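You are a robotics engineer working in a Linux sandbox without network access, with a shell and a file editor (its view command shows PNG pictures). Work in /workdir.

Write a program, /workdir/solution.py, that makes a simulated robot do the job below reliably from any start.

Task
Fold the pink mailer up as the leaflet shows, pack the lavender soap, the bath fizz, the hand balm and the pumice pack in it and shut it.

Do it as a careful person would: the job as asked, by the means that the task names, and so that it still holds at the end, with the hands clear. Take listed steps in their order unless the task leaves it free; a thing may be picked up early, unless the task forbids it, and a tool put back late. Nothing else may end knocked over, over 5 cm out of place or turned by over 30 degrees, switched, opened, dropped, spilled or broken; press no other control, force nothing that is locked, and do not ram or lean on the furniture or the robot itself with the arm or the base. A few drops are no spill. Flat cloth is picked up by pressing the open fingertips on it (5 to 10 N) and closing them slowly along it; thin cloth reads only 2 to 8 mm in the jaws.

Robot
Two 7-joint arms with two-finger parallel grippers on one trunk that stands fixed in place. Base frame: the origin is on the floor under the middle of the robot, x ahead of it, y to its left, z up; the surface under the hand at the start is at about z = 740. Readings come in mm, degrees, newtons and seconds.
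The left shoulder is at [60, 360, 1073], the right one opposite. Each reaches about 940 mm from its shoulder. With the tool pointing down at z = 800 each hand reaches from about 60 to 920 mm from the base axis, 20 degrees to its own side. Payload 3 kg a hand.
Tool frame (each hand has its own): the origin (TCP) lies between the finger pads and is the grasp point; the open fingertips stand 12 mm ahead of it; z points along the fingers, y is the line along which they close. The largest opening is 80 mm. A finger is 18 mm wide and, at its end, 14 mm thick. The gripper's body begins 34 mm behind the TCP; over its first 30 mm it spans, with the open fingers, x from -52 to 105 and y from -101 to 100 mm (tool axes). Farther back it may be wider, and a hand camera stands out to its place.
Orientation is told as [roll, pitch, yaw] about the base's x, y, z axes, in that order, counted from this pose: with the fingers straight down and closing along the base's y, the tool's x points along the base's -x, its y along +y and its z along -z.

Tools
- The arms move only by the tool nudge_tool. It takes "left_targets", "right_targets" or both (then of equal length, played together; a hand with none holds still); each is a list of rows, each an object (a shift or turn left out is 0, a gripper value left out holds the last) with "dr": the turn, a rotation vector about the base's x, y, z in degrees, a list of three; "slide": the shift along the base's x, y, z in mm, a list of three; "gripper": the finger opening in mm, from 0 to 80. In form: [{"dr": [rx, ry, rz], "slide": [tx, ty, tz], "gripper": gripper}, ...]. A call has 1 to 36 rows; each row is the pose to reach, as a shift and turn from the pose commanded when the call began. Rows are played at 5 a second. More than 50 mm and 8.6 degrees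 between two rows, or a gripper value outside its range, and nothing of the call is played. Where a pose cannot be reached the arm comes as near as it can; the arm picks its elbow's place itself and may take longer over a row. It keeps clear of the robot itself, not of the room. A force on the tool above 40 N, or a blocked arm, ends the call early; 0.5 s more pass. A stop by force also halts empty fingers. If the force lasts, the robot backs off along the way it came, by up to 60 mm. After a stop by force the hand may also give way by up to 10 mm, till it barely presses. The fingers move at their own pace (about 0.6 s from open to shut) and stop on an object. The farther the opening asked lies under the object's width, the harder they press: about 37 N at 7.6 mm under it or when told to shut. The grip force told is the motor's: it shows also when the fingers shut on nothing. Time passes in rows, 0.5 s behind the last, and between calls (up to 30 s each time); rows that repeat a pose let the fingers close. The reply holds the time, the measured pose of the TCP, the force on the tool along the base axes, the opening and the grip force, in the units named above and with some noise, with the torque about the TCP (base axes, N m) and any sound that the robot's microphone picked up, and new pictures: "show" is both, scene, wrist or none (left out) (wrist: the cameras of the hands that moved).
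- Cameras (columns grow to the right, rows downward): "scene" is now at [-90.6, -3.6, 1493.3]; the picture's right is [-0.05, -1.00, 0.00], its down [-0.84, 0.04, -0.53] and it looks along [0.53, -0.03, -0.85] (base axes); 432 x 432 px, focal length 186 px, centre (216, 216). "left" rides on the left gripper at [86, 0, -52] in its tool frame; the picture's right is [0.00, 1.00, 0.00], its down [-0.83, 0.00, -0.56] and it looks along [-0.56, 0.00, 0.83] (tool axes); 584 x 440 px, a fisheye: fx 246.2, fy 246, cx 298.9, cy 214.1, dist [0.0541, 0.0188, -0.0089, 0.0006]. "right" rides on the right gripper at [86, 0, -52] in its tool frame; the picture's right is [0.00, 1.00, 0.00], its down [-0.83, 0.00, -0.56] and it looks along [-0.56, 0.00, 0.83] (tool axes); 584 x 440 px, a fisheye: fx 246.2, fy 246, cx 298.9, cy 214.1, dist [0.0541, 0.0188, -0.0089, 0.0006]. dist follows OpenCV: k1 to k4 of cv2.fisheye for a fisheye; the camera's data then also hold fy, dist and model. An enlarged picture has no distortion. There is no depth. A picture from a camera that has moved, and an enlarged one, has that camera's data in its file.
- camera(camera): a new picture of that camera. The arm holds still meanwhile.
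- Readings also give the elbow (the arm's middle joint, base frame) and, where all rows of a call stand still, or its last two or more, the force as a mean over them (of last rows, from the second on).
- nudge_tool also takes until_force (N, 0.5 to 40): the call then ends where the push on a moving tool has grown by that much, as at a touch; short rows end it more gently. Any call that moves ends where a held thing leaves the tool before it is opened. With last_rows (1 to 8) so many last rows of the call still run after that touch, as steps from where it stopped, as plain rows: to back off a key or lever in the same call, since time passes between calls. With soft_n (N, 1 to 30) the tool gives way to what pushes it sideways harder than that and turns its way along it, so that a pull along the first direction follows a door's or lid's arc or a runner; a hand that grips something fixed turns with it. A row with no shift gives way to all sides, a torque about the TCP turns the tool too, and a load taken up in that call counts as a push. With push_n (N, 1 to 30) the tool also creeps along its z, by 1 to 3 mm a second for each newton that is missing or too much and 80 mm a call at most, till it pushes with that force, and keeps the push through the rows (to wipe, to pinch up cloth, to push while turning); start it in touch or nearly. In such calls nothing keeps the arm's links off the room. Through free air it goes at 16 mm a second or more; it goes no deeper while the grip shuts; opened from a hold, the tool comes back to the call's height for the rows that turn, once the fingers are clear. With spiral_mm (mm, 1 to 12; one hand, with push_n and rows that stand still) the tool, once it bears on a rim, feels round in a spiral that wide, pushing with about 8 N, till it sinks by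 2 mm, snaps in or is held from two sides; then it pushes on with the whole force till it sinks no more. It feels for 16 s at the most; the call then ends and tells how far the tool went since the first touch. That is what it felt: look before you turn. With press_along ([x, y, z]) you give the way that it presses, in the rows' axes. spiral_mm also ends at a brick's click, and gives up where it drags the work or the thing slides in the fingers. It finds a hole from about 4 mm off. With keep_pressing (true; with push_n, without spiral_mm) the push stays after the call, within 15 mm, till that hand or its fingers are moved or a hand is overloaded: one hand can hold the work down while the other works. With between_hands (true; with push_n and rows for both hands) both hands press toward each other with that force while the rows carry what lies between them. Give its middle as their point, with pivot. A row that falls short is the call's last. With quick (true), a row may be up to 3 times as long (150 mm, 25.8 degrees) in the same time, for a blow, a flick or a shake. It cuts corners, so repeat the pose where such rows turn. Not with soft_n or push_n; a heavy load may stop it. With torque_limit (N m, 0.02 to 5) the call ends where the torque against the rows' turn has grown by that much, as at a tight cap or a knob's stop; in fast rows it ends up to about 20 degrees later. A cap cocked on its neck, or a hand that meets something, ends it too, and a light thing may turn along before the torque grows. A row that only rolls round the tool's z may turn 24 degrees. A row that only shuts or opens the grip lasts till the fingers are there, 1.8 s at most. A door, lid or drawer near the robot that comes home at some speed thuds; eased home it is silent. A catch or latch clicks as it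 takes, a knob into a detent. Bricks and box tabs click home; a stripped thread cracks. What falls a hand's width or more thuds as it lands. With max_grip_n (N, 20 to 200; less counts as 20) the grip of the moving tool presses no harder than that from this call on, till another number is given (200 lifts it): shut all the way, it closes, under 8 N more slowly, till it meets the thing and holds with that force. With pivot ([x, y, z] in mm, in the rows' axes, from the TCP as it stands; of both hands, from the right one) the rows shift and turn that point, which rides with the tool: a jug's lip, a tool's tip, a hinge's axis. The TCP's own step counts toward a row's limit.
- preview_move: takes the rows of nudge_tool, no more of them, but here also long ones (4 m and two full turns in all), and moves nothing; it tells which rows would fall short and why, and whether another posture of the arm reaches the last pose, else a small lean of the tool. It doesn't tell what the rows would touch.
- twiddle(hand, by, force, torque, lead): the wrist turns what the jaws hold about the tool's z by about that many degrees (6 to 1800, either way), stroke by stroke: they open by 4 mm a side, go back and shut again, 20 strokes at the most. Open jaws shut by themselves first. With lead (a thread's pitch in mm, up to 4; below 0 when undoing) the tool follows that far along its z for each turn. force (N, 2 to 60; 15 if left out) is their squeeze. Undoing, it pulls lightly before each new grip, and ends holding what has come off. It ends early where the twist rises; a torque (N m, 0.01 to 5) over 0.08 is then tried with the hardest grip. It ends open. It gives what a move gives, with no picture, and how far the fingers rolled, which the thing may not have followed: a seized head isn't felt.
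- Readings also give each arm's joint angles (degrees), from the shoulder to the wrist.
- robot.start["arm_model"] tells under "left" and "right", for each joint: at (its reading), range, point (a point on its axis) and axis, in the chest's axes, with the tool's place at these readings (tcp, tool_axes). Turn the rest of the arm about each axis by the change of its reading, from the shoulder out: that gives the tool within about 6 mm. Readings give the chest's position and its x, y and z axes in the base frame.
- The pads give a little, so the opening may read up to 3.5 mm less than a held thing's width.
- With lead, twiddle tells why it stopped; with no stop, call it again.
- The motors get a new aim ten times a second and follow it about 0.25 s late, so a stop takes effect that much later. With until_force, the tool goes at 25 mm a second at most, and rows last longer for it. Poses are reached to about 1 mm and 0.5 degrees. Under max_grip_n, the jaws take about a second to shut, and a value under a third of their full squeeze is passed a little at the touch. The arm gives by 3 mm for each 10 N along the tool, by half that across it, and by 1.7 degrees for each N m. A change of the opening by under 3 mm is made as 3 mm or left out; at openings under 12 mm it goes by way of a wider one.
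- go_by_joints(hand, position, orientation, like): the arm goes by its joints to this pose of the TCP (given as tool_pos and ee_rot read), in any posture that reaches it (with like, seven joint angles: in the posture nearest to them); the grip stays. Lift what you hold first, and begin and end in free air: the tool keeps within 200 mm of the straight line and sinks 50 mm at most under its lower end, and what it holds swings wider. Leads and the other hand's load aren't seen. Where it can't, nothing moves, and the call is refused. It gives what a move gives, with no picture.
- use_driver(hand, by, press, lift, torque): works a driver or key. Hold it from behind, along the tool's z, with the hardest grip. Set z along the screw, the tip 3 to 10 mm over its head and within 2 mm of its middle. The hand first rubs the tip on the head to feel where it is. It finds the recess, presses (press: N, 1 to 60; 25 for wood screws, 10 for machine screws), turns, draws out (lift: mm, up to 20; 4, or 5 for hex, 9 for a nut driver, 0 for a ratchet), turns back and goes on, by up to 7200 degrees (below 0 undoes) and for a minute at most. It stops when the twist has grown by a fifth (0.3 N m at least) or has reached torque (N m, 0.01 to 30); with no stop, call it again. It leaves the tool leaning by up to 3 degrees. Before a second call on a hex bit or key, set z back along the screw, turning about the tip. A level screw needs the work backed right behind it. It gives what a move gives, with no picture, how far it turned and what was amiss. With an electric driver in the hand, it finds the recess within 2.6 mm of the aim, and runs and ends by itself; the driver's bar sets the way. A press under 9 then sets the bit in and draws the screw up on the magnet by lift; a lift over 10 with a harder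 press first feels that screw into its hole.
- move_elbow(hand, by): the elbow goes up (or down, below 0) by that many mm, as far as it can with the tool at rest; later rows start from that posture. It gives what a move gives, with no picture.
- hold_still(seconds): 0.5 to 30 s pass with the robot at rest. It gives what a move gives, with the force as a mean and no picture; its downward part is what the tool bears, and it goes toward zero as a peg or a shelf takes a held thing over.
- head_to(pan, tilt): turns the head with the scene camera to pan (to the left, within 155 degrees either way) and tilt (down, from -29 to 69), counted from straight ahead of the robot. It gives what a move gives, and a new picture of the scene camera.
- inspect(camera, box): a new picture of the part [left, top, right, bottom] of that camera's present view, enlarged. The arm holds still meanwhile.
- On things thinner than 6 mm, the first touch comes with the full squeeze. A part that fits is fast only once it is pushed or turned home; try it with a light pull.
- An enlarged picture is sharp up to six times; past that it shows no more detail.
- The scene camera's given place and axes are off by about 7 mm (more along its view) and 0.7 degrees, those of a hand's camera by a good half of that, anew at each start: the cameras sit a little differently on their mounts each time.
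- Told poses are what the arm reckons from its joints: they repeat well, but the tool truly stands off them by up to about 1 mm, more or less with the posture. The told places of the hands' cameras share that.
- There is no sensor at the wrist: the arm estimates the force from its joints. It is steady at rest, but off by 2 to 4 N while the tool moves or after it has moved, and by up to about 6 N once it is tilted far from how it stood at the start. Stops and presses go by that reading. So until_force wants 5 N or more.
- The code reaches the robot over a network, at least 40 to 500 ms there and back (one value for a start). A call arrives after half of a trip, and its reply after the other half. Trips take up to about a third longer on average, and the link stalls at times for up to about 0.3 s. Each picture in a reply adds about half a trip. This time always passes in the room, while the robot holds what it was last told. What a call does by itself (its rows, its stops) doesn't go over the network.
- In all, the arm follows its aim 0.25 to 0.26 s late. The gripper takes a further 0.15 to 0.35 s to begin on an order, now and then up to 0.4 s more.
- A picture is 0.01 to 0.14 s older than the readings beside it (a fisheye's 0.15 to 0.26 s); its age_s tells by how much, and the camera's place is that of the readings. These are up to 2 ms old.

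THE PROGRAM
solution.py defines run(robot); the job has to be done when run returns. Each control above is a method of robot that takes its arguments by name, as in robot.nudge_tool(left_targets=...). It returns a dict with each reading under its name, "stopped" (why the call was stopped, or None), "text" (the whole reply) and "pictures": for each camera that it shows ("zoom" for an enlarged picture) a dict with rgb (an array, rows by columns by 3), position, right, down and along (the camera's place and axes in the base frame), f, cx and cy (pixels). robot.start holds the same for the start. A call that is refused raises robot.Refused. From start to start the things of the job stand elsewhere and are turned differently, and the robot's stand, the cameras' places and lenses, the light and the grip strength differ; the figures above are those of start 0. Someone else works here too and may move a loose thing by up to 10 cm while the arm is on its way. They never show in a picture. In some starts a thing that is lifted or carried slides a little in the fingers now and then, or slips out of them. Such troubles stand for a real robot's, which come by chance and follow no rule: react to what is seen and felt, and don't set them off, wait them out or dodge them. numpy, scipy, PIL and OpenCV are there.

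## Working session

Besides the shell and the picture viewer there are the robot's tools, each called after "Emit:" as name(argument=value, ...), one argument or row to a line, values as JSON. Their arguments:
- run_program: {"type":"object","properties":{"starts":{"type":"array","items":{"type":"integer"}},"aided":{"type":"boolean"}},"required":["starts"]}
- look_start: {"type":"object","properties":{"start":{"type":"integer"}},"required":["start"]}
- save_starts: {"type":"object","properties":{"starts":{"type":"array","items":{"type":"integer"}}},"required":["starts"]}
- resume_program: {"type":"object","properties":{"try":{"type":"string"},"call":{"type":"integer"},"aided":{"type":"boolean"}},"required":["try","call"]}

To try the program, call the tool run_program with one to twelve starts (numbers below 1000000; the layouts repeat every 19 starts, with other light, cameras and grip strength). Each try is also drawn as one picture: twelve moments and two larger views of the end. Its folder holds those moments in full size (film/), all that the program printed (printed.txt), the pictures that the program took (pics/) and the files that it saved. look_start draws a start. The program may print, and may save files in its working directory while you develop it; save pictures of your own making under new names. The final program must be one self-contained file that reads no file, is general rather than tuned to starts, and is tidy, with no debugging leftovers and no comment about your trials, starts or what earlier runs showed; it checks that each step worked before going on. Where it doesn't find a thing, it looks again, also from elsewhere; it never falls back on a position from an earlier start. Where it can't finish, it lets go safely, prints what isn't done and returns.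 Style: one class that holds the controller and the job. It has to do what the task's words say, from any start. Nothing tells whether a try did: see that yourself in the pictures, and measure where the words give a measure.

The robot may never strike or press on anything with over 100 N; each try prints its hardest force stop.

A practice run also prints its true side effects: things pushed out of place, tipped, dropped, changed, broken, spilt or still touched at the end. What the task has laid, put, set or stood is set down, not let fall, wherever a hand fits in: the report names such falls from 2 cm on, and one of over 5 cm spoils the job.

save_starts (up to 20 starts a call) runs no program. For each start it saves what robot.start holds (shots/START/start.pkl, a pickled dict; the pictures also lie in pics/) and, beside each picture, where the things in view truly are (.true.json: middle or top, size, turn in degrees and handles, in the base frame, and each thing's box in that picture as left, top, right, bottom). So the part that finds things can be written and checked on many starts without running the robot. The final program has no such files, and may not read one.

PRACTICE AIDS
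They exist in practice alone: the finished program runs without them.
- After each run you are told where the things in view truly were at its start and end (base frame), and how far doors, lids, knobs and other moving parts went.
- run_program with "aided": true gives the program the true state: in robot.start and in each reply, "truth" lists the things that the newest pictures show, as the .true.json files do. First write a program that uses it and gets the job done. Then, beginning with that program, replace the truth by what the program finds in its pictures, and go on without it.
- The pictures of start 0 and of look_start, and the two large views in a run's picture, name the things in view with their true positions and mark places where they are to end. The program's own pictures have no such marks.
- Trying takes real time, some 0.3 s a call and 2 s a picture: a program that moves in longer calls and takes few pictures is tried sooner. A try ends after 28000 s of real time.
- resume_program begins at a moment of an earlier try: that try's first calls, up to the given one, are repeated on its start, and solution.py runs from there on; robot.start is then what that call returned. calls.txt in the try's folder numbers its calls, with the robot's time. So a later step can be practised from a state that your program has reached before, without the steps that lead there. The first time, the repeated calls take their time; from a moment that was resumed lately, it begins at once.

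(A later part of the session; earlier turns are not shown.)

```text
truly, parts that move: pink mailer left inner wall turns from 90 (shut) to 0 (open) degrees: -0 at the start, -0 to -0 on the way, -0 at the end; pink mailer right lid wing turns from 90 (shut) to 0 (open) degrees: 0 at the start, 0 to 0.1 on the way, 0.1 at the end; pink mailer left wall top turns from 90 (shut) to 0 (open) degrees: -0 at the start, -0 to -0 on the way, 0 at the end; pink mailer left outer wall turns from 90 (shut) to 0 (open) degrees: -0 at the start, -0 to 3.1 on the way, 0 at the end; pink mailer right back ear turns from 90 (shut) to 0 (open) degrees: 0 at the start, -12.2 to 0.1 on the way, -0.5 at the end; pink mailer left back ear turns from 90 (shut) to 0 (open) degrees: 0 at the start, -12.2 to 0.1 on the way, -0.5 at the end; pink mailer left front ear turns from 90 (shut) to 0 (open) degrees: -0 at the start, -14.2 to -0 on the way, -1 at the end; pink mailer lid turns from 90 (shut) to 0 (open) degrees: -0 at the start, -31.1 to 36.1 on the way, -2.8 at the end
Could not turn the mailer round: the left hand could not reach its pose
Could not turn the mailer round: the left hand could not reach its pose
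Could not turn the mailer round: the left hand could not reach its pose
Could not turn the mailer round: the left hand could not reach its pose
Not done: turn the mailer round; fold up the first side; fold up the second side; pack the lavender soap; pack the bath fizz; pack the hand balm; pack the pumice pack; crease the wings and the tuck; shut the lid
t=226

start 16: the program ran to its end; ended at 422 s after 288 calls; force stops 0; side effects: none; picture: runs/061_start16/film.png
truly, at the start (base frame, mm): pink mailer middle [491.0, -85.0, 741.0], turned -154.0 degrees; lavender soap middle [367.0, 335.0, 749.0], turned -147.0 degrees; pink mailer inside top [493.0, -89.0, 743.0], turned -154.0 degrees; bath fizz middle [636.0, 137.0, 749.0], turned -174.0 degrees; hand balm middle [341.0, -428.0, 749.0], turned 168.0 degrees; pumice pack middle [483.0, -463.0, 749.0], turned -64.0 degrees; pink mailer left front ear middle [562.0, 37.0, 741.0], turned to -0.0 degrees (shut 90.0, open 0.0); pink mailer front wall middle [456.0, -13.0, 741.0], turned to 0.0 degrees (shut 90.0, open 0.0); pink mailer tuck flap middle [593.0, -297.0, 741.0], turned to -0.0 degrees (shut 90.0, open 0.0); pink mailer left outer wall middle [606.0, -30.0, 741.0], turned to -0.0 degrees (shut 90.0, open 0.0); pink mailer left wall top middle [635.0, -16.0, 741.0], turned to -0.0 degrees (shut 90.0, open 0.0); pink mailer right lid wing middle [463.0, -276.0, 741.0], turned to 0.0 degrees (shut 90.0, open 0.0); pink mailer left inner wall middle [663.0, -2.0, 741.0], turned to -0.0 degrees (shut 90.0, open 0.0); pink mailer lid middle [560.0, -229.0, 741.0], turned to -0.0 degrees (shut 90.0, open 0.0); pink mailer right front ear middle [351.0, -65.0, 741.0], turned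 to -0.0 degrees (shut 90.0, open 0.0); pink mailer left lid wing middle [658.0, -182.0, 741.0], turned to 0.0 degrees (shut 90.0, open 0.0)
truly, at the end (base frame, mm): pink mailer middle [476.0, -1.0, 741.0], turned -91.0 degrees; lavender soap middle [478.0, 33.0, 752.0], turned 179.0 degrees; pink mailer inside top [480.0, -1.0, 743.0], turned -91.0 degrees; bath fizz middle [479.0, -35.0, 752.0], turned 179.0 degrees; hand balm middle [341.0, -428.0, 749.0], turned 168.0 degrees; pumice pack middle [483.0, -463.0, 749.0], turned -64.0 degrees; pink mailer right lid wing middle [531.0, -110.0, 850.0], turned to -1.2 degrees (shut 90.0, open 0.0); pink mailer left lid wing middle [534.0, 106.0, 850.0], turned to -1.1 degrees (shut 90.0, open 0.0); pink mailer right wall top middle [475.0, -96.0, 800.0], turned to 90.4 degrees (shut 90.0, open 0.0); pink mailer left wall top middle [477.0, 94.0, 800.0], turned to 90.2 degrees (shut 90.0, open 0.0); pink mailer right outer wall middle [475.0, -100.0, 771.0], turned to 89.5 degrees (shut 90.0, open 0.0); pink mailer left outer wall middle [477.0, 97.0, 771.0], turned to 89.5 degrees (shut 90.0, open 0.0); pink mailer right inner wall middle [475.0, -93.0, 771.0], turned to 88.9 degrees (shut 90.0, open 0.0); pink mailer left inner wall middle [477.0, 90.0, 771.0], turned to 89.1 degrees (shut 90.0, open 0.0); pink mailer right back ear middle [504.0, -97.0, 769.0], turned to 89.4 degrees (shut 90.0, open 0.0); pink mailer tuck flap middle [537.0, -2.0, 924.0], turned to 0.6 degrees (shut 90.0, open 0.0)
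truly, parts that move: pink mailer left front ear turns from 90 (shut) to 0 (open) degrees: -0 at the start, -13.1 to 164.6 on the way, 89.4 at the end; pink mailer front wall turns from 90 (shut) to 0 (open) degrees: 0 at the start, 0 to 142.3 on the way, 89.1 at the end; pink mailer tuck flap turns from 90 (shut) to 0 (open) degrees: -0 at the start, -0 to 1.8 on the way, 0.6 at the end; pink mailer left outer wall turns from 90 (shut) to 0 (open) degrees: -0 at the start, -0 to 90.5 on the way, 89.5 at the end; pink mailer left wall top turns from 90 (shut) to 0 (open) degrees: -0 at the start, -0 to 95.7 on the way, 90.2 at the end; pink mailer right lid wing turns from 90 (shut) to 0 (open) degrees: 0 at the start, -1.2 to 2.1 on the way, -1.2 at the end; pink mailer left inner wall turns from 90 (shut) to 0 (open) degrees: -0 at the start, -0 to 108.6 on the way, 89.1 at the end; pink mailer lid turns from 90 (shut) to 0 (open) degrees: -0 at the start, -23.3 to 9.3 on the way, -3.3 at the end
Could not put the gifts aside: the lavender soap is not between the fingers
Could not pack the hand balm: the right hand could not reach its pose
Could not pack the hand balm: the right hand could not reach its pose
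Could not pack the hand balm: the right hand could not reach its pose
Could not pack the hand balm: the right hand could not reach its pose
Not done: pack the hand balm; pack the pumice pack; crease the wings and the tuck; shut the lid
t=422

start 18: the program ran to its end; ended at 212 s after 133 calls; force stops 0; side effects: none; picture: runs/061_start18/film.png
truly, at the start (base frame, mm): pink mailer middle [392.0, 54.0, 741.0], turned -88.0 degrees; lavender soap middle [319.0, 347.0, 749.0], turned 176.0 degrees; pink mailer inside top [396.0, 55.0, 743.0], turned -88.0 degrees; bath fizz middle [529.0, 337.0, 749.0], turned -158.0 degrees; hand balm middle [563.0, -224.0, 749.0], turned -36.0 degrees; pumice pack middle [533.0, -314.0, 749.0], turned 79.0 degrees; mailer leaflet middle [796.0, 32.0, 873.0], turned -76.0 degrees; pink mailer left lid wing middle [547.0, 169.0, 741.0], turned to 0.0 degrees (shut 90.0, open 0.0); pink mailer right lid wing middle [556.0, -47.0, 741.0], turned to 0.0 degrees (shut 90.0, open 0.0); pink mailer left back ear middle [466.0, 175.0, 741.0], turned to 0.0 degrees (shut 90.0, open 0.0); pink mailer right back ear middle [476.0, -60.0, 741.0], turned to 0.0 degrees (shut 90.0, open 0.0); pink mailer tuck flap middle [626.0, 64.0, 741.0], turned to -0.0 degrees (shut 90.0, open 0.0); pink mailer left inner wall middle [384.0, 246.0, 741.0], turned to -0.0 degrees (shut 90.0, open 0.0); pink mailer lid middle [551.0, 61.0, 741.0], turned to -0.0 degrees (shut 90.0, open 0.0); pink mailer left wall top middle [385.0, 214.0, 741.0], turned to -0.0 degrees (shut 90.0, open 0.0); pink mailer left outer wall middle [386.0, 182.0, 741.0], turned to -0.0 degrees (shut 90.0, open 0.0)
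truly, at the end (base frame, mm): pink mailer middle [429.0, -52.0, 742.0], turned -4.0 degrees; lavender soap middle [612.0, 470.0, 749.0], turned 180.0 degrees; pink mailer inside top [429.0, -48.0, 743.0], turned -4.0 degrees; bath fizz middle [518.0, 470.0, 749.0], turned -180.0 degrees; hand balm middle [517.0, -471.0, 749.0], turned 0.0 degrees; pumice pack middle [614.0, -471.0, 749.0], turned 0.0 degrees; pink mailer tuck flap middle [437.0, 61.0, 914.0], turned to 1.3 degrees (shut 90.0, open 0.0); pink mailer front wall middle [425.0, -106.0, 770.0], turned to 84.8 degrees (shut 90.0, open 0.0); pink mailer lid middle [435.0, 32.0, 844.0], turned to -10.2 degrees (shut 90.0, open 0.0); pink mailer right front ear middle [542.0, -114.0, 769.0], turned to -1.0 degrees (shut 90.0, open 0.0); pink mailer left lid wing middle [327.0, 40.0, 844.0], turned to 0.1 degrees (shut 90.0, open 0.0); pink mailer left front ear middle [308.0, -97.0, 769.0], turned to -1.0 degrees (shut 90.0, open 0.0); pink mailer right lid wing middle [543.0, 24.0, 844.0], turned to 0.3 degrees (shut 90.0, open 0.0); pink mailer back wall middle [433.0, 6.0, 770.0], turned to 77.2 degrees (shut 90.0, open 0.0); pink mailer right outer wall middle [556.0, -61.0, 741.0], turned to 0.0 degrees (shut 90.0, open 0.0); pink mailer right wall top middle [588.0, -63.0, 742.0], turned to 0.0 degrees (shut 90.0, open 0.0)
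truly, parts that move: pink mailer left lid wing turns from 90 (shut) to 0 (open) degrees: 0 at the start, 0 to 0.1 on the way, 0.1 at the end; pink mailer right lid wing turns from 90 (shut) to 0 (open) degrees: 0 at the start, 0 to 0.3 on the way, 0.3 at the end; pink mailer left back ear turns from 90 (shut) to 0 (open) degrees: 0 at the start, -7.3 to 0 on the way, -1 at the end; pink mailer right back ear turns from 90 (shut) to 0 (open) degrees: 0 at the start, -7.3 to 0.1 on the way, -1 at the end; pink mailer tuck flap turns from 90 (shut) to 0 (open) degrees: -0 at the start, -0 to 1.9 on the way, 1.3 at the end; pink mailer left inner wall turns from 90 (shut) to 0 (open) degrees: -0 at the start, -0 to -0 on the way, 0 at the end; pink mailer lid turns from 90 (shut) to 0 (open) degrees: -0 at the start, -25.2 to 9.4 on the way, -10.2 at the end; pink mailer left wall top turns from 90 (shut) to 0 (open) degrees: -0 at the start, -0 to -0 on the way, 0 at the end
Could not turn the mailer round: the left hand could not reach its pose
Could not turn the mailer round: the left hand could not reach its pose
Could not turn the mailer round: the left hand could not reach its pose
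Could not turn the mailer round: the left hand could not reach its pose
Not done: turn the mailer round; fold up the first side; fold up the second side; pack the lavender soap; pack the bath fizz; pack the hand balm; pack the pumice pack; crease the wings and the tuck; shut the lid
t=212

start 4: the program ran to its end; ended at 547 s after 297 calls; force stops 0; side effects: none; picture: runs/061_start4/film.png
truly, at the start (base frame, mm): pink mailer middle [485.0, 14.0, 741.0], turned -156.0 degrees; lavender soap middle [299.0, 138.0, 749.0], turned -132.0 degrees; pink mailer inside top [487.0, 11.0, 743.0], turned -156.0 degrees; bath fizz middle [472.0, 236.0, 749.0], turned 18.0 degrees; hand balm middle [330.0, -294.0, 749.0], turned 99.0 degrees; pumice pack middle [457.0, -311.0, 749.0], turned -98.0 degrees; pink mailer left front ear middle [561.0, 134.0, 741.0], turned to -0.0 degrees (shut 90.0, open 0.0); pink mailer front wall middle [453.0, 88.0, 741.0], turned to 0.0 degrees (shut 90.0, open 0.0); pink mailer tuck flap middle [579.0, -201.0, 741.0], turned to -0.0 degrees (shut 90.0, open 0.0); pink mailer left outer wall middle [602.0, 65.0, 741.0], turned to -0.0 degrees (shut 90.0, open 0.0); pink mailer lid middle [549.0, -132.0, 741.0], turned to -0.0 degrees (shut 90.0, open 0.0); pink mailer left wall top middle [631.0, 78.0, 741.0], turned to -0.0 degrees (shut 90.0, open 0.0); pink mailer right lid wing middle [450.0, -176.0, 741.0], turned to 0.0 degrees (shut 90.0, open 0.0); pink mailer left inner wall middle [660.0, 91.0, 741.0], turned to -0.0 degrees (shut 90.0, open 0.0); pink mailer back wall middle [517.0, -60.0, 741.0], turned to -0.0 degrees (shut 90.0, open 0.0); pink mailer right front ear middle [346.0, 40.0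, 741.0], turned to -0.0 degrees (shut 90.0, open 0.0)
truly, at the end (base frame, mm): pink mailer middle [466.0, 4.0, 741.0], turned -90.0 degrees; pink mailer left wall top middle [466.0, 99.0, 800.0], turned to 90.4 degrees (shut 90.0, open 0.0); pink mailer right wall top middle [466.0, -91.0, 800.0], turned to 90.1 degrees (shut 90.0, open 0.0); pink mailer left outer wall middle [467.0, 103.0, 771.0], turned to 89.5 degrees (shut 90.0, open 0.0); pink mailer left inner wall middle [466.0, 96.0, 771.0], turned to 88.9 degrees (shut 90.0, open 0.0); pink mailer left lid wing middle [468.0, 88.0, 776.0], turned to 97.4 degrees (shut 90.0, open 0.0); pink mailer right outer wall middle [466.0, -94.0, 771.0], turned to 89.5 degrees (shut 90.0, open 0.0); pink mailer right inner wall middle [466.0, -87.0, 771.0], turned to 89.2 degrees (shut 90.0, open 0.0); pink mailer right lid wing middle [467.0, -78.0, 777.0], turned to 103.3 degrees (shut 90.0, open 0.0); pink mailer lid middle [466.0, 4.0, 797.0], turned to 91.5 degrees (shut 90.0, open 0.0); pink mailer front wall middle [414.0, 4.0, 770.0], turned to 89.2 degrees (shut 90.0, open 0.0); pink mailer tuck flap middle [417.0, 4.0, 769.0], turned to 88.0 degrees (shut 90.0, open 0.0); pink mailer back wall middle [517.0, 4.0, 771.0], turned to 91.2 degrees (shut 90.0, open 0.0)
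truly, parts that move: pink mailer left front ear turns from 90 (shut) to 0 (open) degrees: -0 at the start, -12.2 to 165.6 on the way, 89.4 at the end; pink mailer front wall turns from 90 (shut) to 0 (open) degrees: 0 at the start, 0 to 142.2 on the way, 89.2 at the end; pink mailer tuck flap turns from 90 (shut) to 0 (open) degrees: -0 at the start, -0 to 109.1 on the way, 88 at the end; pink mailer left outer wall turns from 90 (shut) to 0 (open) degrees: -0 at the start, -0 to 90.6 on the way, 89.5 at the end; pink mailer lid turns from 90 (shut) to 0 (open) degrees: -0 at the start, -29.5 to 91.5 on the way, 91.5 at the end; pink mailer left wall top turns from 90 (shut) to 0 (open) degrees: -0 at the start, -0 to 95.2 on the way, 90.4 at the end; pink mailer right lid wing turns from 90 (shut) to 0 (open) degrees: 0 at the start, -1.4 to 172 on the way, 103.3 at the end; pink mailer left inner wall turns from 90 (shut) to 0 (open) degrees: -0 at the start, -0 to 108 on the way, 88.9 at the end
The mailer is folded, packed and shut.
t=546
```

```bash
cd /workdir; ls runs | tail -12
```

```text
061_start0
061_start1
061_start10
061_start13
061_start14
061_start16
061_start18
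061_start2
061_start3
061_start4
061_start5
061_start8
```

```bash
cd /workdir/runs; grep -n "^==\|^!!" 061_start4/log.txt; sed -n '/^== 3/,/^== 5/p' 061_start4/log.txt | cut -c1-190
```

```text
1:== 0 find the mailer call 0 t=0
10:== 1 put the gifts aside call 13 t=14
56:== 2 lay the card out call 60 t=85
70:== 3 raise the front and back walls call 76 t=111
102:== 4 turn the mailer round call 112 t=201
107:== 5 fold up the first side call 118 t=212
144:== 6 fold up the second side call 163 t=296
174:== 7 pack the lavender soap call 199 t=363
188:== 8 pack the bath fizz call 213 t=383
203:== 9 pack the hand balm call 228 t=406
217:== 10 pack the pumice pack call 242 t=427
232:== 11 crease the wings and the tuck call 257 t=448
252:== 12 shut the lid call 279 t=502
268:== end call 297 t=546
== 3 raise the front and back walls call 76 t=111
 77 t115 prise_front:846 R[-10 190 170.1] F[1 0 2] w80 L[-28 -138 167.5] F[1 0 -1] w0 box[0 2 1 -0]  
# f06 prise_front:847 ok=1 seen 0.86 n603 cpu0.2 at[433 71 -178] err[0.2 1.3 -0.2] 
 81 t120 prise_front:850 R[-10 70 14.1] F[2 1 1] w80 L[-28 -133 7.9] F[0 0 -0] w0 box[-0 1 1 -0]  
 82 t122 prise_front:852 L[-28 -133 0.5] F[1 0 2] w0 box[-0 1 1 -0]  TOUCH
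 83 t123 prise_front:853 L[-28 -133 1.3] F[1 0 1] w0 box[-0 1 1 -0]  
 84 t125 prise_front:854 R[-10 71 7.5] F[3 -1 2] w80 box[-0 1 1 -0]  TOUCH
 85 t126 prise_front:855 R[-10 71 7.1] F[-1 1 19] w80 box[-0 1 1 -0]  
 86 t128 prise_front:856 L[-28 -121 0.9] F[2 -7 1] w0 box[-0 1 1 -0]  
 87 t136 prise_front:857 L[-28 -41 107.6] F[0 -1 -1] w0 q3=71 box[1 22 41 0] ba=51 fr=9 ou+=3 
 88 t137 prise_front:857 L[-28 -32 111.3] F[1 0 -2] w0 q3=72 box[1 25 43 0] ba=55 fr=8 ou+=3 
 89 t140 prise_front:858 L[-28 -162 63.3] F[-0 1 -1] w0 box[1 5 18 0] ba=19 fr=4 ou+=3 ou-=3 
 90 t144 prise_front:860 L[-28 -88 22.3] F[0 -1 0] w0 box[1 0 19 0] ba=21 fr=4 ou+=3 
 91 t146 prise_front:861 L[-28 -29 103.5] F[-1 -0 -2] w0 box[1 20 44 0] ba=56 fr=4 ou+=3 
 92 t148 prise_front:862 L[-28 -79 40.5] F[-1 1 0] w0 box[1 2 23 0] ba=26 fr=4 ou+=3 
 93 t152 prise_front:863 R[-10 2 59.8] F[3 1 2] w80 box[0 3 23 -0] fr=4 ba=25 
 94 t156 prise_front:865 R[-9 2 7.2] F[1 -4 20] w80 L[-28 -88 26.4] F[1 -0 -3] w0 box[1 -2 0 -0] fr=50 ba=14 
 95 t159 pin_front:879 L[-28 -24 30.4] F[-1 -3 5] w0 box[1 1 0 -0] fr=136 ba=14 fe+=-3 fe-=-3 
 96 t160 pin_front:880 L[-28 -22 29.6] F[-1 -0 5] w0 box[1 4 0 -0] fr=136 ba=15 fe+=-4 fe-=-4 TOUCH
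 97 t162 pin_front:882 L[-28 -22 23.4] F[-2 -4 20] w0 box[1 4 0 -0] fr=142 ba=15 fe+=-12 fe-=-12 
 98 t164 pin_front:883 R[-10 200 129.1] F[1 1 1] w80 box[1 5 0 -0] fr=142 fe+=-12 ba=17 fe-=-12 
 99 t166 raise_back:898 R[-15 245 44.0] F[4 2 1] w0 box[1 3 0 -0] fr=142 fe+=-12 ba=19 fe-=-12 
100 t170 raise_back:899 R[-15 127 179.0] F[3 2 1] w0 box[2 3 0 -0] fr=142 fe+=-12 li=9 ba=63 fe-=-12 
101 t173 raise_back:900 R[-14 64 44.2] F[4 5 2] w0 box[2 2 0 -1] fr=142 ba=89 li=31 fe+=-12 
102 t175 raise_back:901 R[-14 27 36.4] F[4 11 2] w0 box[2 2 0 -1] ba=132 fr=142 li=-11 fe+=-12 
103 t177 raise_back:902 R[-13 24 34.1] F[3 6 8] w0 box[2 2 0 -1] ba=136 fr=140 li=-18 fe+=-9 TOUCH
104 t179 raise_back:903 R[-13 21 30.2] F[2 2 25] w0 box[2 2 0 -1] ba=141 fr=140 li=-27 fe+=-8 be+=-7 be-=-7 
106 t187 raise_back:905 R[-16 225 114.0] F[2 -0 2] w0 box[2 4 0 -1] fr=138 fe+=-6 ba=82 fe-=-6 
107 t192 raise_walls:912 L[-0 -215 166.8] F[0 1 -1] w0 q3=106 box[2 19 1 -2] ba=80 fr=85 
108 t195 home:391 L[4 -280 278.4] F[-1 0 -1] w0 q3=139 R[-15 377 279.2] F[1 1 1] w0 box[2 4 1 -2] fr=85 ba=80 
  tidied left [5 -29 0 153 0 55 5]
# f07 raise_walls:916 ok=1 seen 0.88 n429 cpu0.7 at[437 45 -176] err[0.3 1.0 -0.2] fr=85/85(0.7) ba=79/80(0.8) li=-0/-2(0.3)
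== 4 turn the mailer round call 112 t=201
113 t207 take_front:921 R[-71 -55 25.2] F[1 1 2] w34 box[-1 1 1 -0] fr=85 ba=80 
114 t208 take_front:923 R[-71 -55 25.4] F[1 1 2] w3 box[-0 -2 1 0] fr=85 ba=80 
115 t212 turn_round:931 R[-27 113 25.3] F[2 -1 4] w3 box[29 45 1 -86] fr=90 ba=78 
# f08 turn_round:935 ok=1 seen 0.58 n428 cpu0.2 at[470 2 -90] err[1.0 0.3 0.2] fr=89/90(0.6) ba=76/78(0.0) li=1/-2(0.2)
== 5 fold up the first side call 118 t=212
```

```bash
cd /workdir/runs; for s in 0 3 14 5; do echo "--- $s"; sed -n '/^== 4/,/^== 5/p' 061_start$s/log.txt | head -7| cut -c1-330; done
```

```text
--- 0
== 4 turn the mailer round call 110 t=191
111 t195 take_front:921 R[-112 -74 249.1] F[1 0 0] w34 box[-2 1 1 -0] fr=84 ba=81 NOTE stopped in row 12 (right hand): the force on the tool passed its limit at 40 N (the readings are from after the stop) (hand on the other arm); the commanded pose is now the measured one
    q [4 -29 0 154 0 55 5] [7 24 51 106 -23 66 67]
!! FAILED turn the mailer round RuntimeError('stopped in row 12 (right hand): the force on the tool passed its limit at 40 N (the readings are from after the stop) (hand on the other arm); the commanded pose is now the measured one')
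112 t196 home:391 L[-109 -292 279.8] F[-1 -1 -1] w0 box[-2 1 1 -0] fr=84 ba=81 
113 t200 home:391 R[-119 366 280.2] F[1 0 -0] w34 box[-2 1 1 -0] fr=84 
# f08 insist:1149 ok=1 seen 0.87 n484 cpu0.3 at[543 40 181] err[2.1 1.2 -0.2] fr=83/84(0.6) ba=80/?(0.8) li=-0/-2(0.3)
--- 3
== 4 turn the mailer round call 102 t=188
103 t193 take_front:921 L[-111 -100 247.5] F[1 1 1] w34 box[-1 -0 1 0] li=-3 fr=85 ba=80 NOTE left hand out of reach, approached as far as the arm can: row 11 (row 11: the arm would meet the other arm; short by 11.0 mm and 0.0 degrees)
    q [27 16 35 111 -15 63 64] [4 -29 0 154 0 55 5]
!! FAILED turn the mailer round RuntimeError('the left hand could not reach its pose')
104 t194 home:391 R[-24 -290 280.1] F[-0 0 -1] w0 box[-1 -0 1 0] li=-3 fr=85 ba=80 
105 t198 home:391 L[-87 367 280.1] F[1 1 2] w34 box[-1 -0 1 0] fr=85 li=-3 ba=80 
# f08 insist:1149 ok=1 seen 0.82 n519 cpu0.3 at[482 -44 -5] err[0.5 0.3 -0.3] fr=82/85(0.6) ba=80/80(0.8) li=-2/-3(0.1)
--- 14
== 4 turn the mailer round call 101 t=189
102 t194 take_front:921 L[-109 -88 248.0] F[0 1 -0] w34 box[-1 -1 0 -0] li=-3 fr=85 ba=80 NOTE left hand out of reach, approached as far as the arm can: row 11 (row 11: the arm would meet the other arm; short by 13.0 mm and 0.0 degrees)
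    q [34 15 27 111 -10 61 67] [4 -29 0 153 0 55 4]
!! FAILED turn the mailer round RuntimeError('the left hand could not reach its pose')
103 t195 home:391 R[-39 -275 279.8] F[-3 1 0] w0 box[-1 -1 0 -0] li=-3 fr=85 ba=80 
104 t199 home:391 L[-32 384 280.2] F[-1 1 0] w34 box[-1 -1 0 -0] fr=85 li=-3 ba=80 
# f08 insist:1149 ok=1 seen 0.84 n425 cpu0.2 at[466 -54 1] err[0.7 0.7 0.1] fr=85/85(0.7) ba=79/80(0.8) li=-1/-3(0.2)
--- 5
== 4 turn the mailer round call 110 t=177
111 t181 take_front:921 L[-109 -94 247.2] F[-1 -0 -0] w34 box[1 1 1 -0] fr=84 li=-10 ba=79 NOTE left hand out of reach, approached as far as the arm can: row 11 (row 11: the arm would meet the other arm; short by 11.0 mm and 0.0 degrees)
    q [42 14 18 110 -8 61 64] [4 -29 0 153 0 55 4]
!! FAILED turn the mailer round RuntimeError('the left hand could not reach its pose')
112 t182 home:391 R[-45 -282 280.3] F[1 1 -1] w0 box[1 1 1 -0] fr=84 li=-10 ba=79 
113 t184 home:391 L[-44 378 280.6] F[-1 -0 -1] w34 box[1 1 1 -0] fr=84 li=-10 ba=79 
# f08 insist:1149 ok=1 seen 0.67 n492 cpu0.3 at[475 -48 0] err[-0.1 -1.8 0.3] fr=85/84(0.7) ba=78/79(0.1) li=-9/-10(0.2)
```

```bash
cd /workdir/runs; for s in 1 2 10 8; do echo "--- $s"; sed -n '/^== 3/,/^== 4/p' 061_start$s/log.txt | sed 's/(the readings.*//; s/RuntimeError.*//' | grep -B9 -A1 "NOTE" | cut -c1-200; done
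```

```text
--- 1
 76 t94 prise_front:856 L[-28 -121 0.5] F[-1 -11 4] w0 box[-1 1 1 0]  
 77 t101 prise_front:857 L[-29 -40 107.4] F[1 -4 1] w0 q3=73 box[0 23 41 0] ba=51 fr=7 ou+=3 
 78 t102 prise_front:857 L[-28 -33 110.7] F[2 -3 1] w0 q3=73 box[0 25 43 0] ba=55 fr=7 ou+=3 
 79 t105 prise_front:858 L[-28 -162 63.2] F[-1 -1 1] w0 box[0 5 17 0] ba=19 fr=3 ou+=3 ou-=3 
 80 t108 prise_front:860 L[-28 -88 22.5] F[1 -4 3] w0 box[1 1 19 0] ba=21 fr=3 ou+=3 
 81 t111 prise_front:861 L[-28 -30 103.5] F[0 -3 0] w0 box[-0 20 44 -0] ba=56 fr=3 ou+=3 
 82 t113 prise_front:862 L[-28 -80 40.6] F[2 -2 0] w0 box[1 2 23 0] ba=26 fr=3 ou+=3 
 83 t116 prise_front:863 R[-10 3 60.0] F[-1 1 0] w80 box[-1 3 23 -0] fr=3 ba=25 
 84 t120 prise_front:865 R[-8 3 7.5] F[1 -4 20] w80 L[-28 -89 26.1] F[-2 -4 -5] w0 box[0 -0 1 -0] fr=46 ba=15 
 85 t121 pin_front:879 L[-28 -90 27.8] F[1 -3 0] w0 box[0 5 3 -0] fr=38 ba=16 NOTE stopped in row 2 (right hand): the force on the tool passed its limit at 40 N 
    q [-51 48 48 156 -35 -7 -65] [41 35 10 123 75 13 -117]
--- 2
 84 t126 prise_front:856 L[-28 -122 0.6] F[2 -9 0] w0 box[-1 1 1 0]  
 85 t134 prise_front:857 L[-28 -40 107.6] F[-1 -4 1] w0 box[0 22 41 0] ba=51 fr=9 ou+=3 
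 86 t136 prise_front:857 L[-28 -33 110.9] F[-0 -1 3] w0 box[0 24 43 0] ba=54 fr=9 ou+=3 
 87 t138 prise_front:858 L[-28 -162 63.1] F[-0 -1 0] w0 box[0 4 18 0] ba=20 fr=4 ou+=3 ou-=3 
 88 t143 prise_front:860 L[-28 -88 22.7] F[-1 1 2] w0 box[0 -0 19 0] ba=21 fr=4 ou+=3 
 89 t146 prise_front:861 L[-29 -30 103.0] F[0 -1 1] w0 box[0 19 44 0] ba=56 fr=5 ou+=3 
 90 t148 prise_front:862 L[-28 -80 40.3] F[-0 0 -0] w0 box[0 0 23 0] ba=25 fr=5 ou+=3 
 91 t151 prise_front:863 R[-10 2 59.7] F[-2 2 0] w80 box[-1 2 22 0] fr=4 ba=24 
 92 t156 prise_front:865 R[-9 3 8.0] F[-3 -0 19] w80 L[-28 -90 25.6] F[1 -3 -3] w0 box[-0 -4 2 -0] fr=48 ba=15 
 93 t157 pin_front:879 L[-28 -81 37.9] F[0 -1 2] w0 box[-0 5 3 -2] fr=52 ba=17 NOTE stopped in row 5 (right hand): the force on the tool passed its limit at 40 N 
    q [-57 56 52 149 -67 5 -40] [75 38 -27 122 93 30 -120]
--- 10
== 3 raise the front and back walls call 66 t=88
 67 t92 prise_front:846 R[-10 190 169.5] F[1 0 -2] w80 L[-27 -138 168.2] F[-2 0 0] w0 box[1 2 1 0]  
# f06 prise_front:847 ok=1 seen 0.87 n602 cpu0.2 at[424 76 -177] err[-0.9 1.1 0.1] 
 71 t96 prise_front:850 R[-9 70 14.0] F[0 -1 -1] w80 L[-28 -132 7.7] F[-1 -1 0] w0 box[1 1 1 0]  
 72 t98 prise_front:852 L[-27 -133 0.7] F[-1 -0 1] w0 box[1 1 1 0]  NOTE stopped in row 7 (left hand): the force on the tool passed its limit at 40 N 
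    q [41 21 -7 156 40 4 -3] [51 29 -4 132 89 20 -130]
--
  tidied left [5 -29 0 154 -0 55 5]
 78 t106 let_go:407 R[-10 70 14.3] F[1 0 -1] w80 box[1 1 1 0]  
 79 t107 let_go:408 R[-10 94 64.0] F[-0 -2 -2] w80 box[1 1 1 0]  
 80 t109 let_go:409 R[-11 119 239.9] F[-1 -2 0] w80 box[1 1 1 0]  
 81 t112 home:391 R[-13 406 280.4] F[-3 -2 -1] w80 box[1 1 1 0]  
# f07 insist:1149 ok=1 seen 0.91 n565 cpu0.5 at[424 76 -177] err[-1.0 1.2 0.1] fr=1/-0(0.9) ba=0/?(0.0)
 85 t116 prise_front:846 R[-10 189 170.4] F[-1 1 1] w80 L[-29 -137 168.6] F[-0 -1 1] w0 box[1 1 1 0]  
# f08 prise_front:847 ok=1 seen 0.87 n602 cpu0.2 at[424 76 -177] err[-1.0 1.1 0.1] fr=0/-0(0.9) ba=-0/-0(0.0)
 89 t120 prise_front:850 R[-10 70 14.2] F[0 -0 -1] w80 L[-29 -132 8.5] F[-3 -2 -1] w0 box[1 1 1 0]  
 90 t122 prise_front:852 L[-29 -132 0.6] F[-2 -1 1] w0 box[1 1 1 0]  NOTE stopped in row 8 (left hand): the force on the tool passed its limit at 40 N 
    q [27 20 -0 159 8 1 22] [56 29 -8 132 90 22 -130]
--- 8
 84 t109 prise_front:856 R[-28 -121 1.0] F[0 -7 3] w0 box[-1 1 1 -0]  
 85 t117 prise_front:857 R[-28 -40 107.3] F[-2 -1 1] w0 box[-1 23 41 0] ba=52 fr=6 
 86 t118 prise_front:857 R[-28 -34 111.3] F[-0 -1 2] w0 q3=70 box[-0 25 43 0] ba=55 fr=6 
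 87 t120 prise_front:858 R[-28 -163 63.0] F[-0 -1 2] w0 box[-0 5 18 -0] ba=20 ou-=3 
 88 t124 prise_front:860 R[-28 -88 22.3] F[-1 -2 1] w0 box[-0 1 19 -0] ba=21 ou-=3 
 89 t127 prise_front:861 R[-29 -29 103.8] F[-1 -1 1] w0 box[-0 20 44 0] ba=56 ou-=3 
 90 t129 prise_front:862 R[-28 -79 39.7] F[-1 -1 2] w0 box[-0 2 23 -0] ba=26 
 91 t132 prise_front:863 L[-10 3 59.7] F[1 0 -1] w80 box[-2 4 23 -0] ba=25 
 92 t136 prise_front:865 L[-10 2 9.1] F[-0 -3 18] w80 R[-29 -89 25.9] F[-0 -1 -2] w0 box[-2 -2 3 -0] fr=44 ba=17 
 93 t138 pin_front:879 R[-28 -81 38.0] F[-0 -2 1] w0 box[-2 6 3 -2] fr=50 ba=17 NOTE stopped in row 5 (left hand): the force on the tool passed its limit at 40 N 
    q [54 35 -6 122 82 20 -119] [-51 50 50 152 -48 -3 -52]
--
114 t173 prise_front:855 L[-10 70 7.4] F[-2 2 17] w80 box[1 -1 7 0] ba=7 fr=26 
115 t175 prise_front:856 R[-28 -119 0.4] F[-1 -4 5] w0 box[1 -1 3 0] fr=41 
116 t183 prise_front:857 R[-28 -40 107.5] F[0 -1 3] w0 q3=72 box[1 11 34 0] ba=40 fr=48 ou-=3 
117 t184 prise_front:857 R[-29 -34 109.8] F[-1 -2 2] w0 q3=73 box[1 12 35 0] ba=42 fr=50 ou-=3 
118 t186 prise_front:858 R[-28 -162 62.6] F[0 0 1] w0 box[1 1 14 0] ba=16 fr=31 ou-=3 
119 t190 prise_front:860 R[-28 -88 21.7] F[-2 -1 1] w0 box[1 -4 14 0] ba=16 fr=31 ou-=3 
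120 t193 prise_front:861 R[-29 -29 103.6] F[0 -2 0] w0 box[1 12 40 0] ba=50 fr=36 ou-=3 
121 t195 prise_front:862 R[-28 -80 40.2] F[-1 1 3] w0 box[1 -4 16 0] ba=18 fr=31 ou-=3 
122 t198 prise_front:863 L[-10 2 59.4] F[1 1 -1] w80 box[1 -3 16 -0] fr=31 ba=17 
123 t202 prise_front:865 L[-9 4 9.1] F[-1 1 3] w80 R[-28 -90 26.0] F[-1 -3 1] w0 box[1 -7 3 0] fr=47 ba=13 NOTE stopped in row 17 (left hand): the force on the tool passed its limit at 40 N 
    q [65 36 -19 124 89 28 -123] [-46 50 49 152 -33 -6 -64]
--
  tidied right [4 -29 0 154 0 55 4]
129 t216 let_go:407 L[-10 3 7.8] F[0 -0 0] w80 box[2 -8 0 0] ba=13 fr=31 
130 t217 let_go:408 L[-9 28 56.3] F[1 -0 -2] w80 box[2 -7 13 0] ba=13 fr=31 
131 t219 let_go:409 L[-10 53 240.7] F[0 -1 -1] w80 box[2 -7 13 0] fr=31 ba=13 
132 t222 home:391 L[-38 371 278.3] F[0 -2 -2] w80 box[2 -7 13 0] fr=31 ba=13 
# f09 insist:1149 ok=0 seen 0.38 n593 cpu0.5 at[460 -43 -1] err[-1.8 7.0 -0.0] fr=45/31(0.3) ba=20/13(0.0) HELPED
136 t227 prise_front:846 L[-10 189 168.7] F[-0 0 -1] w80 R[-28 -138 167.9] F[-1 1 2] w0 box[0 0 13 0] fr=31 ba=13 
# f10 prise_front:847 ok=1 seen 0.46 n563 cpu0.2 at[463 -52 -1] err[1.0 -1.8 0.1] fr=41/31(0.3) ba=0/13(0.0) HELPED
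140 t231 prise_front:850 L[-10 69 11.9] F[-0 -1 -1] w80 R[-29 -132 7.8] F[-1 -1 1] w0 box[0 -0 8 0] ba=13 fr=31 
141 t233 prise_front:852 R[-28 -132 0.8] F[0 -1 2] w10 box[0 -1 5 0] ba=13 fr=31 NOTE stopped in row 8 (right hand): the force on the tool passed its limit at 40 N 
    q [79 37 -38 130 96 38 -130] [31 23 -3 150 11 7 19]
--
169 t287 prise_front:863 L[-10 3 59.6] F[1 0 -2] w80 q3=-126 box[-0 -3 16 0] fr=31 ba=17 
170 t291 prise_front:865 L[-9 4 5.7] F[-1 -2 17] w80 q3=-124 R[-28 -89 26.1] F[-2 -0 2] w0 box[-0 -8 0 -0] fr=55 ba=12 
171 t294 pin_front:879 R[-28 -26 30.2] F[-1 -8 6] w0 box[-0 -5 0 -0] fr=140 ba=12 fe-=-10 fe+=-10 
172 t296 pin_front:880 R[-27 -23 30.9] F[-2 -2 7] w0 box[0 -2 0 -1] fr=139 ba=12 fe-=-10 fe+=-10 TOUCH
173 t297 pin_front:882 R[-27 -21 28.2] F[-3 -0 22] w0 box[0 -2 0 -1] fr=143 ba=12 fe-=-18 fe+=-18 
174 t300 pin_front:883 L[-9 199 129.1] F[0 -1 -1] w80 q3=-100 box[1 -3 0 -1] fr=145 fe-=-20 ba=12 fe+=-20 
175 t302 raise_back:898 L[-12 251 44.3] F[1 17 2] w0 q3=-118 box[1 -11 1 -1] fr=146 fe-=-22 ba=13 fe+=-22 
176 t306 raise_back:899 L[-14 127 179.1] F[1 3 1] w0 q3=-107 box[1 -10 0 -1] fr=148 tu=8 fe-=-28 ba=36 li=38 fe+=-28 
177 t309 raise_back:900 L[-12 68 46.0] F[-1 16 7] w0 q3=-127 box[2 -11 0 -1] li=121 fr=148 ba=26 tu=-6 fe-=-28 
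178 t310 raise_back:901 L[-9 54 49.9] F[3 4 2] w9 q3=-127 box[1 -20 0 -0] li=119 fr=145 ba=29 tu=-13 fe-=-22 NOTE stopped in row 5 (left hand): the force on the tool passed its limit at 43 N 
    q [145 -57 -127 134 -72 7 -18] [8 26 25 138 99 21 -154]
```

```bash
cd /workdir/runs; grep -A1 "prise_front:865" 061_start*/log.txt | sed 's/(the readings.*//; s/RuntimeError.*//; s/061_start//; s/.log.txt//' | grep -v "^--" | cut -c1-170; grep -n "cube\|CAM\|def hand\|def clear" ../dev/*.py | head -20
```

```text
0: 92 t148 prise_front:865 R[-9 2 8.1] F[-1 -2 17] w80 L[-28 -89 25.5] F[1 -1 -4] w0 box[1 -1 2 -0] fr=44 ba=18 
0- 93 t151 pin_front:879 L[-28 -23 30.2] F[-2 -3 4] w0 box[1 3 0 -0] fr=135 ba=15 
1: 84 t120 prise_front:865 R[-8 3 7.5] F[1 -4 20] w80 L[-28 -89 26.1] F[-2 -4 -5] w0 box[0 -0 1 -0] fr=46 ba=15 
1- 85 t121 pin_front:879 L[-28 -90 27.8] F[1 -3 0] w0 box[0 5 3 -0] fr=38 ba=16 NOTE stopped in row 2 (right hand): the force on the tool passed its limit at 40 N 
1:115 t183 prise_front:865 R[-10 2 8.5] F[-4 -4 23] w80 L[-29 -90 26.1] F[3 -3 -2] w0 box[1 -9 3 -0] fr=49 ba=16 
1-116 t186 pin_front:879 L[-28 -26 30.2] F[-0 -12 7] w0 box[1 -5 0 -0] fr=140 ba=13 fe+=-8 fe-=-8 
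10:119 t180 prise_front:865 R[-9 2 6.8] F[-1 -5 18] w80 L[-28 -90 25.7] F[-3 -4 -5] w0 box[1 -1 0 -0] fr=48 ba=14 
10-120 t183 pin_front:879 L[-28 -24 29.7] F[-4 -4 5] w0 box[1 2 0 -0] fr=136 ba=14 
13: 83 t128 prise_front:865 R[-9 2 7.8] F[1 -2 18] w80 L[-28 -89 25.9] F[-0 -1 -3] w0 box[2 -2 1 -0] fr=46 ba=16 
13- 84 t132 pin_front:879 L[-27 -23 30.3] F[-1 -5 3] w0 box[2 3 0 -0] fr=135 ba=14 
14: 83 t140 prise_front:865 L[-9 2 7.8] F[-1 -2 18] w80 R[-28 -89 25.9] F[-1 -0 -5] w0 box[-1 -4 2 0] fr=48 ba=15 
14- 84 t143 pin_front:879 R[-28 -24 29.9] F[-2 -7 4] w0 box[-1 -0 0 -0] fr=137 ba=14 fe-=-4 fe+=-4 
16: 93 t129 prise_front:865 R[-10 3 6.9] F[-2 -3 18] w80 q3=-120 L[-28 -89 25.5] F[2 -0 -4] w0 box[-2 0 1 -1] fr=47 ba=14 
16- 94 t132 pin_front:879 L[-28 -23 30.2] F[-0 -5 4] w0 box[-2 3 0 -1] fr=136 ba=14 
18: 94 t136 prise_front:865 L[-9 3 6.9] F[-2 -3 20] w80 R[-28 -89 26.2] F[-2 -1 -3] w0 box[0 -1 1 -0] fr=48 ba=14 
18- 95 t139 pin_front:879 R[-28 -23 30.8] F[-2 -3 5] w0 box[0 2 0 -0] fr=135 ba=14 
2: 92 t156 prise_front:865 R[-9 3 8.0] F[-3 -0 19] w80 L[-28 -90 25.6] F[1 -3 -3] w0 box[-0 -4 2 -0] fr=48 ba=15 
2- 93 t157 pin_front:879 L[-28 -81 37.9] F[0 -1 2] w0 box[-0 5 3 -2] fr=52 ba=17 NOTE stopped in row 5 (right hand): the force on the tool passed its limit at 40 N 
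2:123 t228 prise_front:865 R[-9 4 6.7] F[-0 5 20] w80 q3=-123 L[-28 -89 26.5] F[0 -3 -0] w0 box[2 -8 0 0] fr=55 ba=13 
2-124 t231 pin_front:879 L[-27 -26 30.1] F[-1 -9 4] w0 box[2 -6 0 0] fr=140 ba=13 fe+=-10 fe-=-10 
3: 84 t141 prise_front:865 L[-9 2 7.7] F[-1 -1 22] w80 R[-28 -90 26.1] F[2 0 -4] w0 box[-0 -3 1 -0] fr=48 ba=14 
3- 85 t144 pin_front:879 R[-28 -24 30.4] F[-0 -6 3] w0 box[0 0 0 -0] fr=136 ba=14 fe-=-3 fe+=-3 
4: 94 t156 prise_front:865 R[-9 2 7.2] F[1 -4 20] w80 L[-28 -88 26.4] F[1 -0 -3] w0 box[1 -2 0 -0] fr=50 ba=14 
4- 95 t159 pin_front:879 L[-28 -24 30.4] F[-1 -3 5] w0 box[1 1 0 -0] fr=136 ba=14 fe+=-3 fe-=-3 
5: 92 t133 prise_front:865 L[-9 2 6.9] F[-2 -2 18] w80 R[-27 -89 25.1] F[-2 -1 -3] w0 box[1 -0 1 -0] fr=46 ba=15 
5- 93 t136 pin_front:879 R[-26 -24 30.1] F[4 -2 4] w0 box[1 3 0 -0] fr=135 ba=15 
8: 92 t136 prise_front:865 L[-10 2 9.1] F[-0 -3 18] w80 R[-29 -89 25.9] F[-0 -1 -2] w0 box[-2 -2 3 -0] fr=44 ba=17 
8- 93 t138 pin_front:879 R[-28 -81 38.0] F[-0 -2 1] w0 box[-2 6 3 -2] fr=50 ba=17 NOTE stopped in row 5 (left hand): the force on the tool passed its limit at 40 N 
8:123 t202 prise_front:865 L[-9 4 9.1] F[-1 1 3] w80 R[-28 -90 26.0] F[-1 -3 1] w0 box[1 -7 3 0] fr=47 ba=13 NOTE stopped in row 17 (left hand): the force on the tool pas
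8-    q [65 36 -19 124 89 28 -123] [-46 50 49 152 -33 -6 -64]
8:170 t291 prise_front:865 L[-9 4 5.7] F[-1 -2 17] w80 q3=-124 R[-28 -89 26.1] F[-2 -0 2] w0 box[-0 -8 0 -0] fr=55 ba=12 
8-171 t294 pin_front:879 R[-28 -26 30.2] F[-1 -8 6] w0 box[-0 -5 0 -0] fr=140 ba=12 fe-=-10 fe+=-10 
../dev/final.py:722:    def clear_table(self):
../dev/lib0.py:81:def hand(tip,d=(0,0,-1),cam=(0,-1,0),off=(0,0,12)):
```

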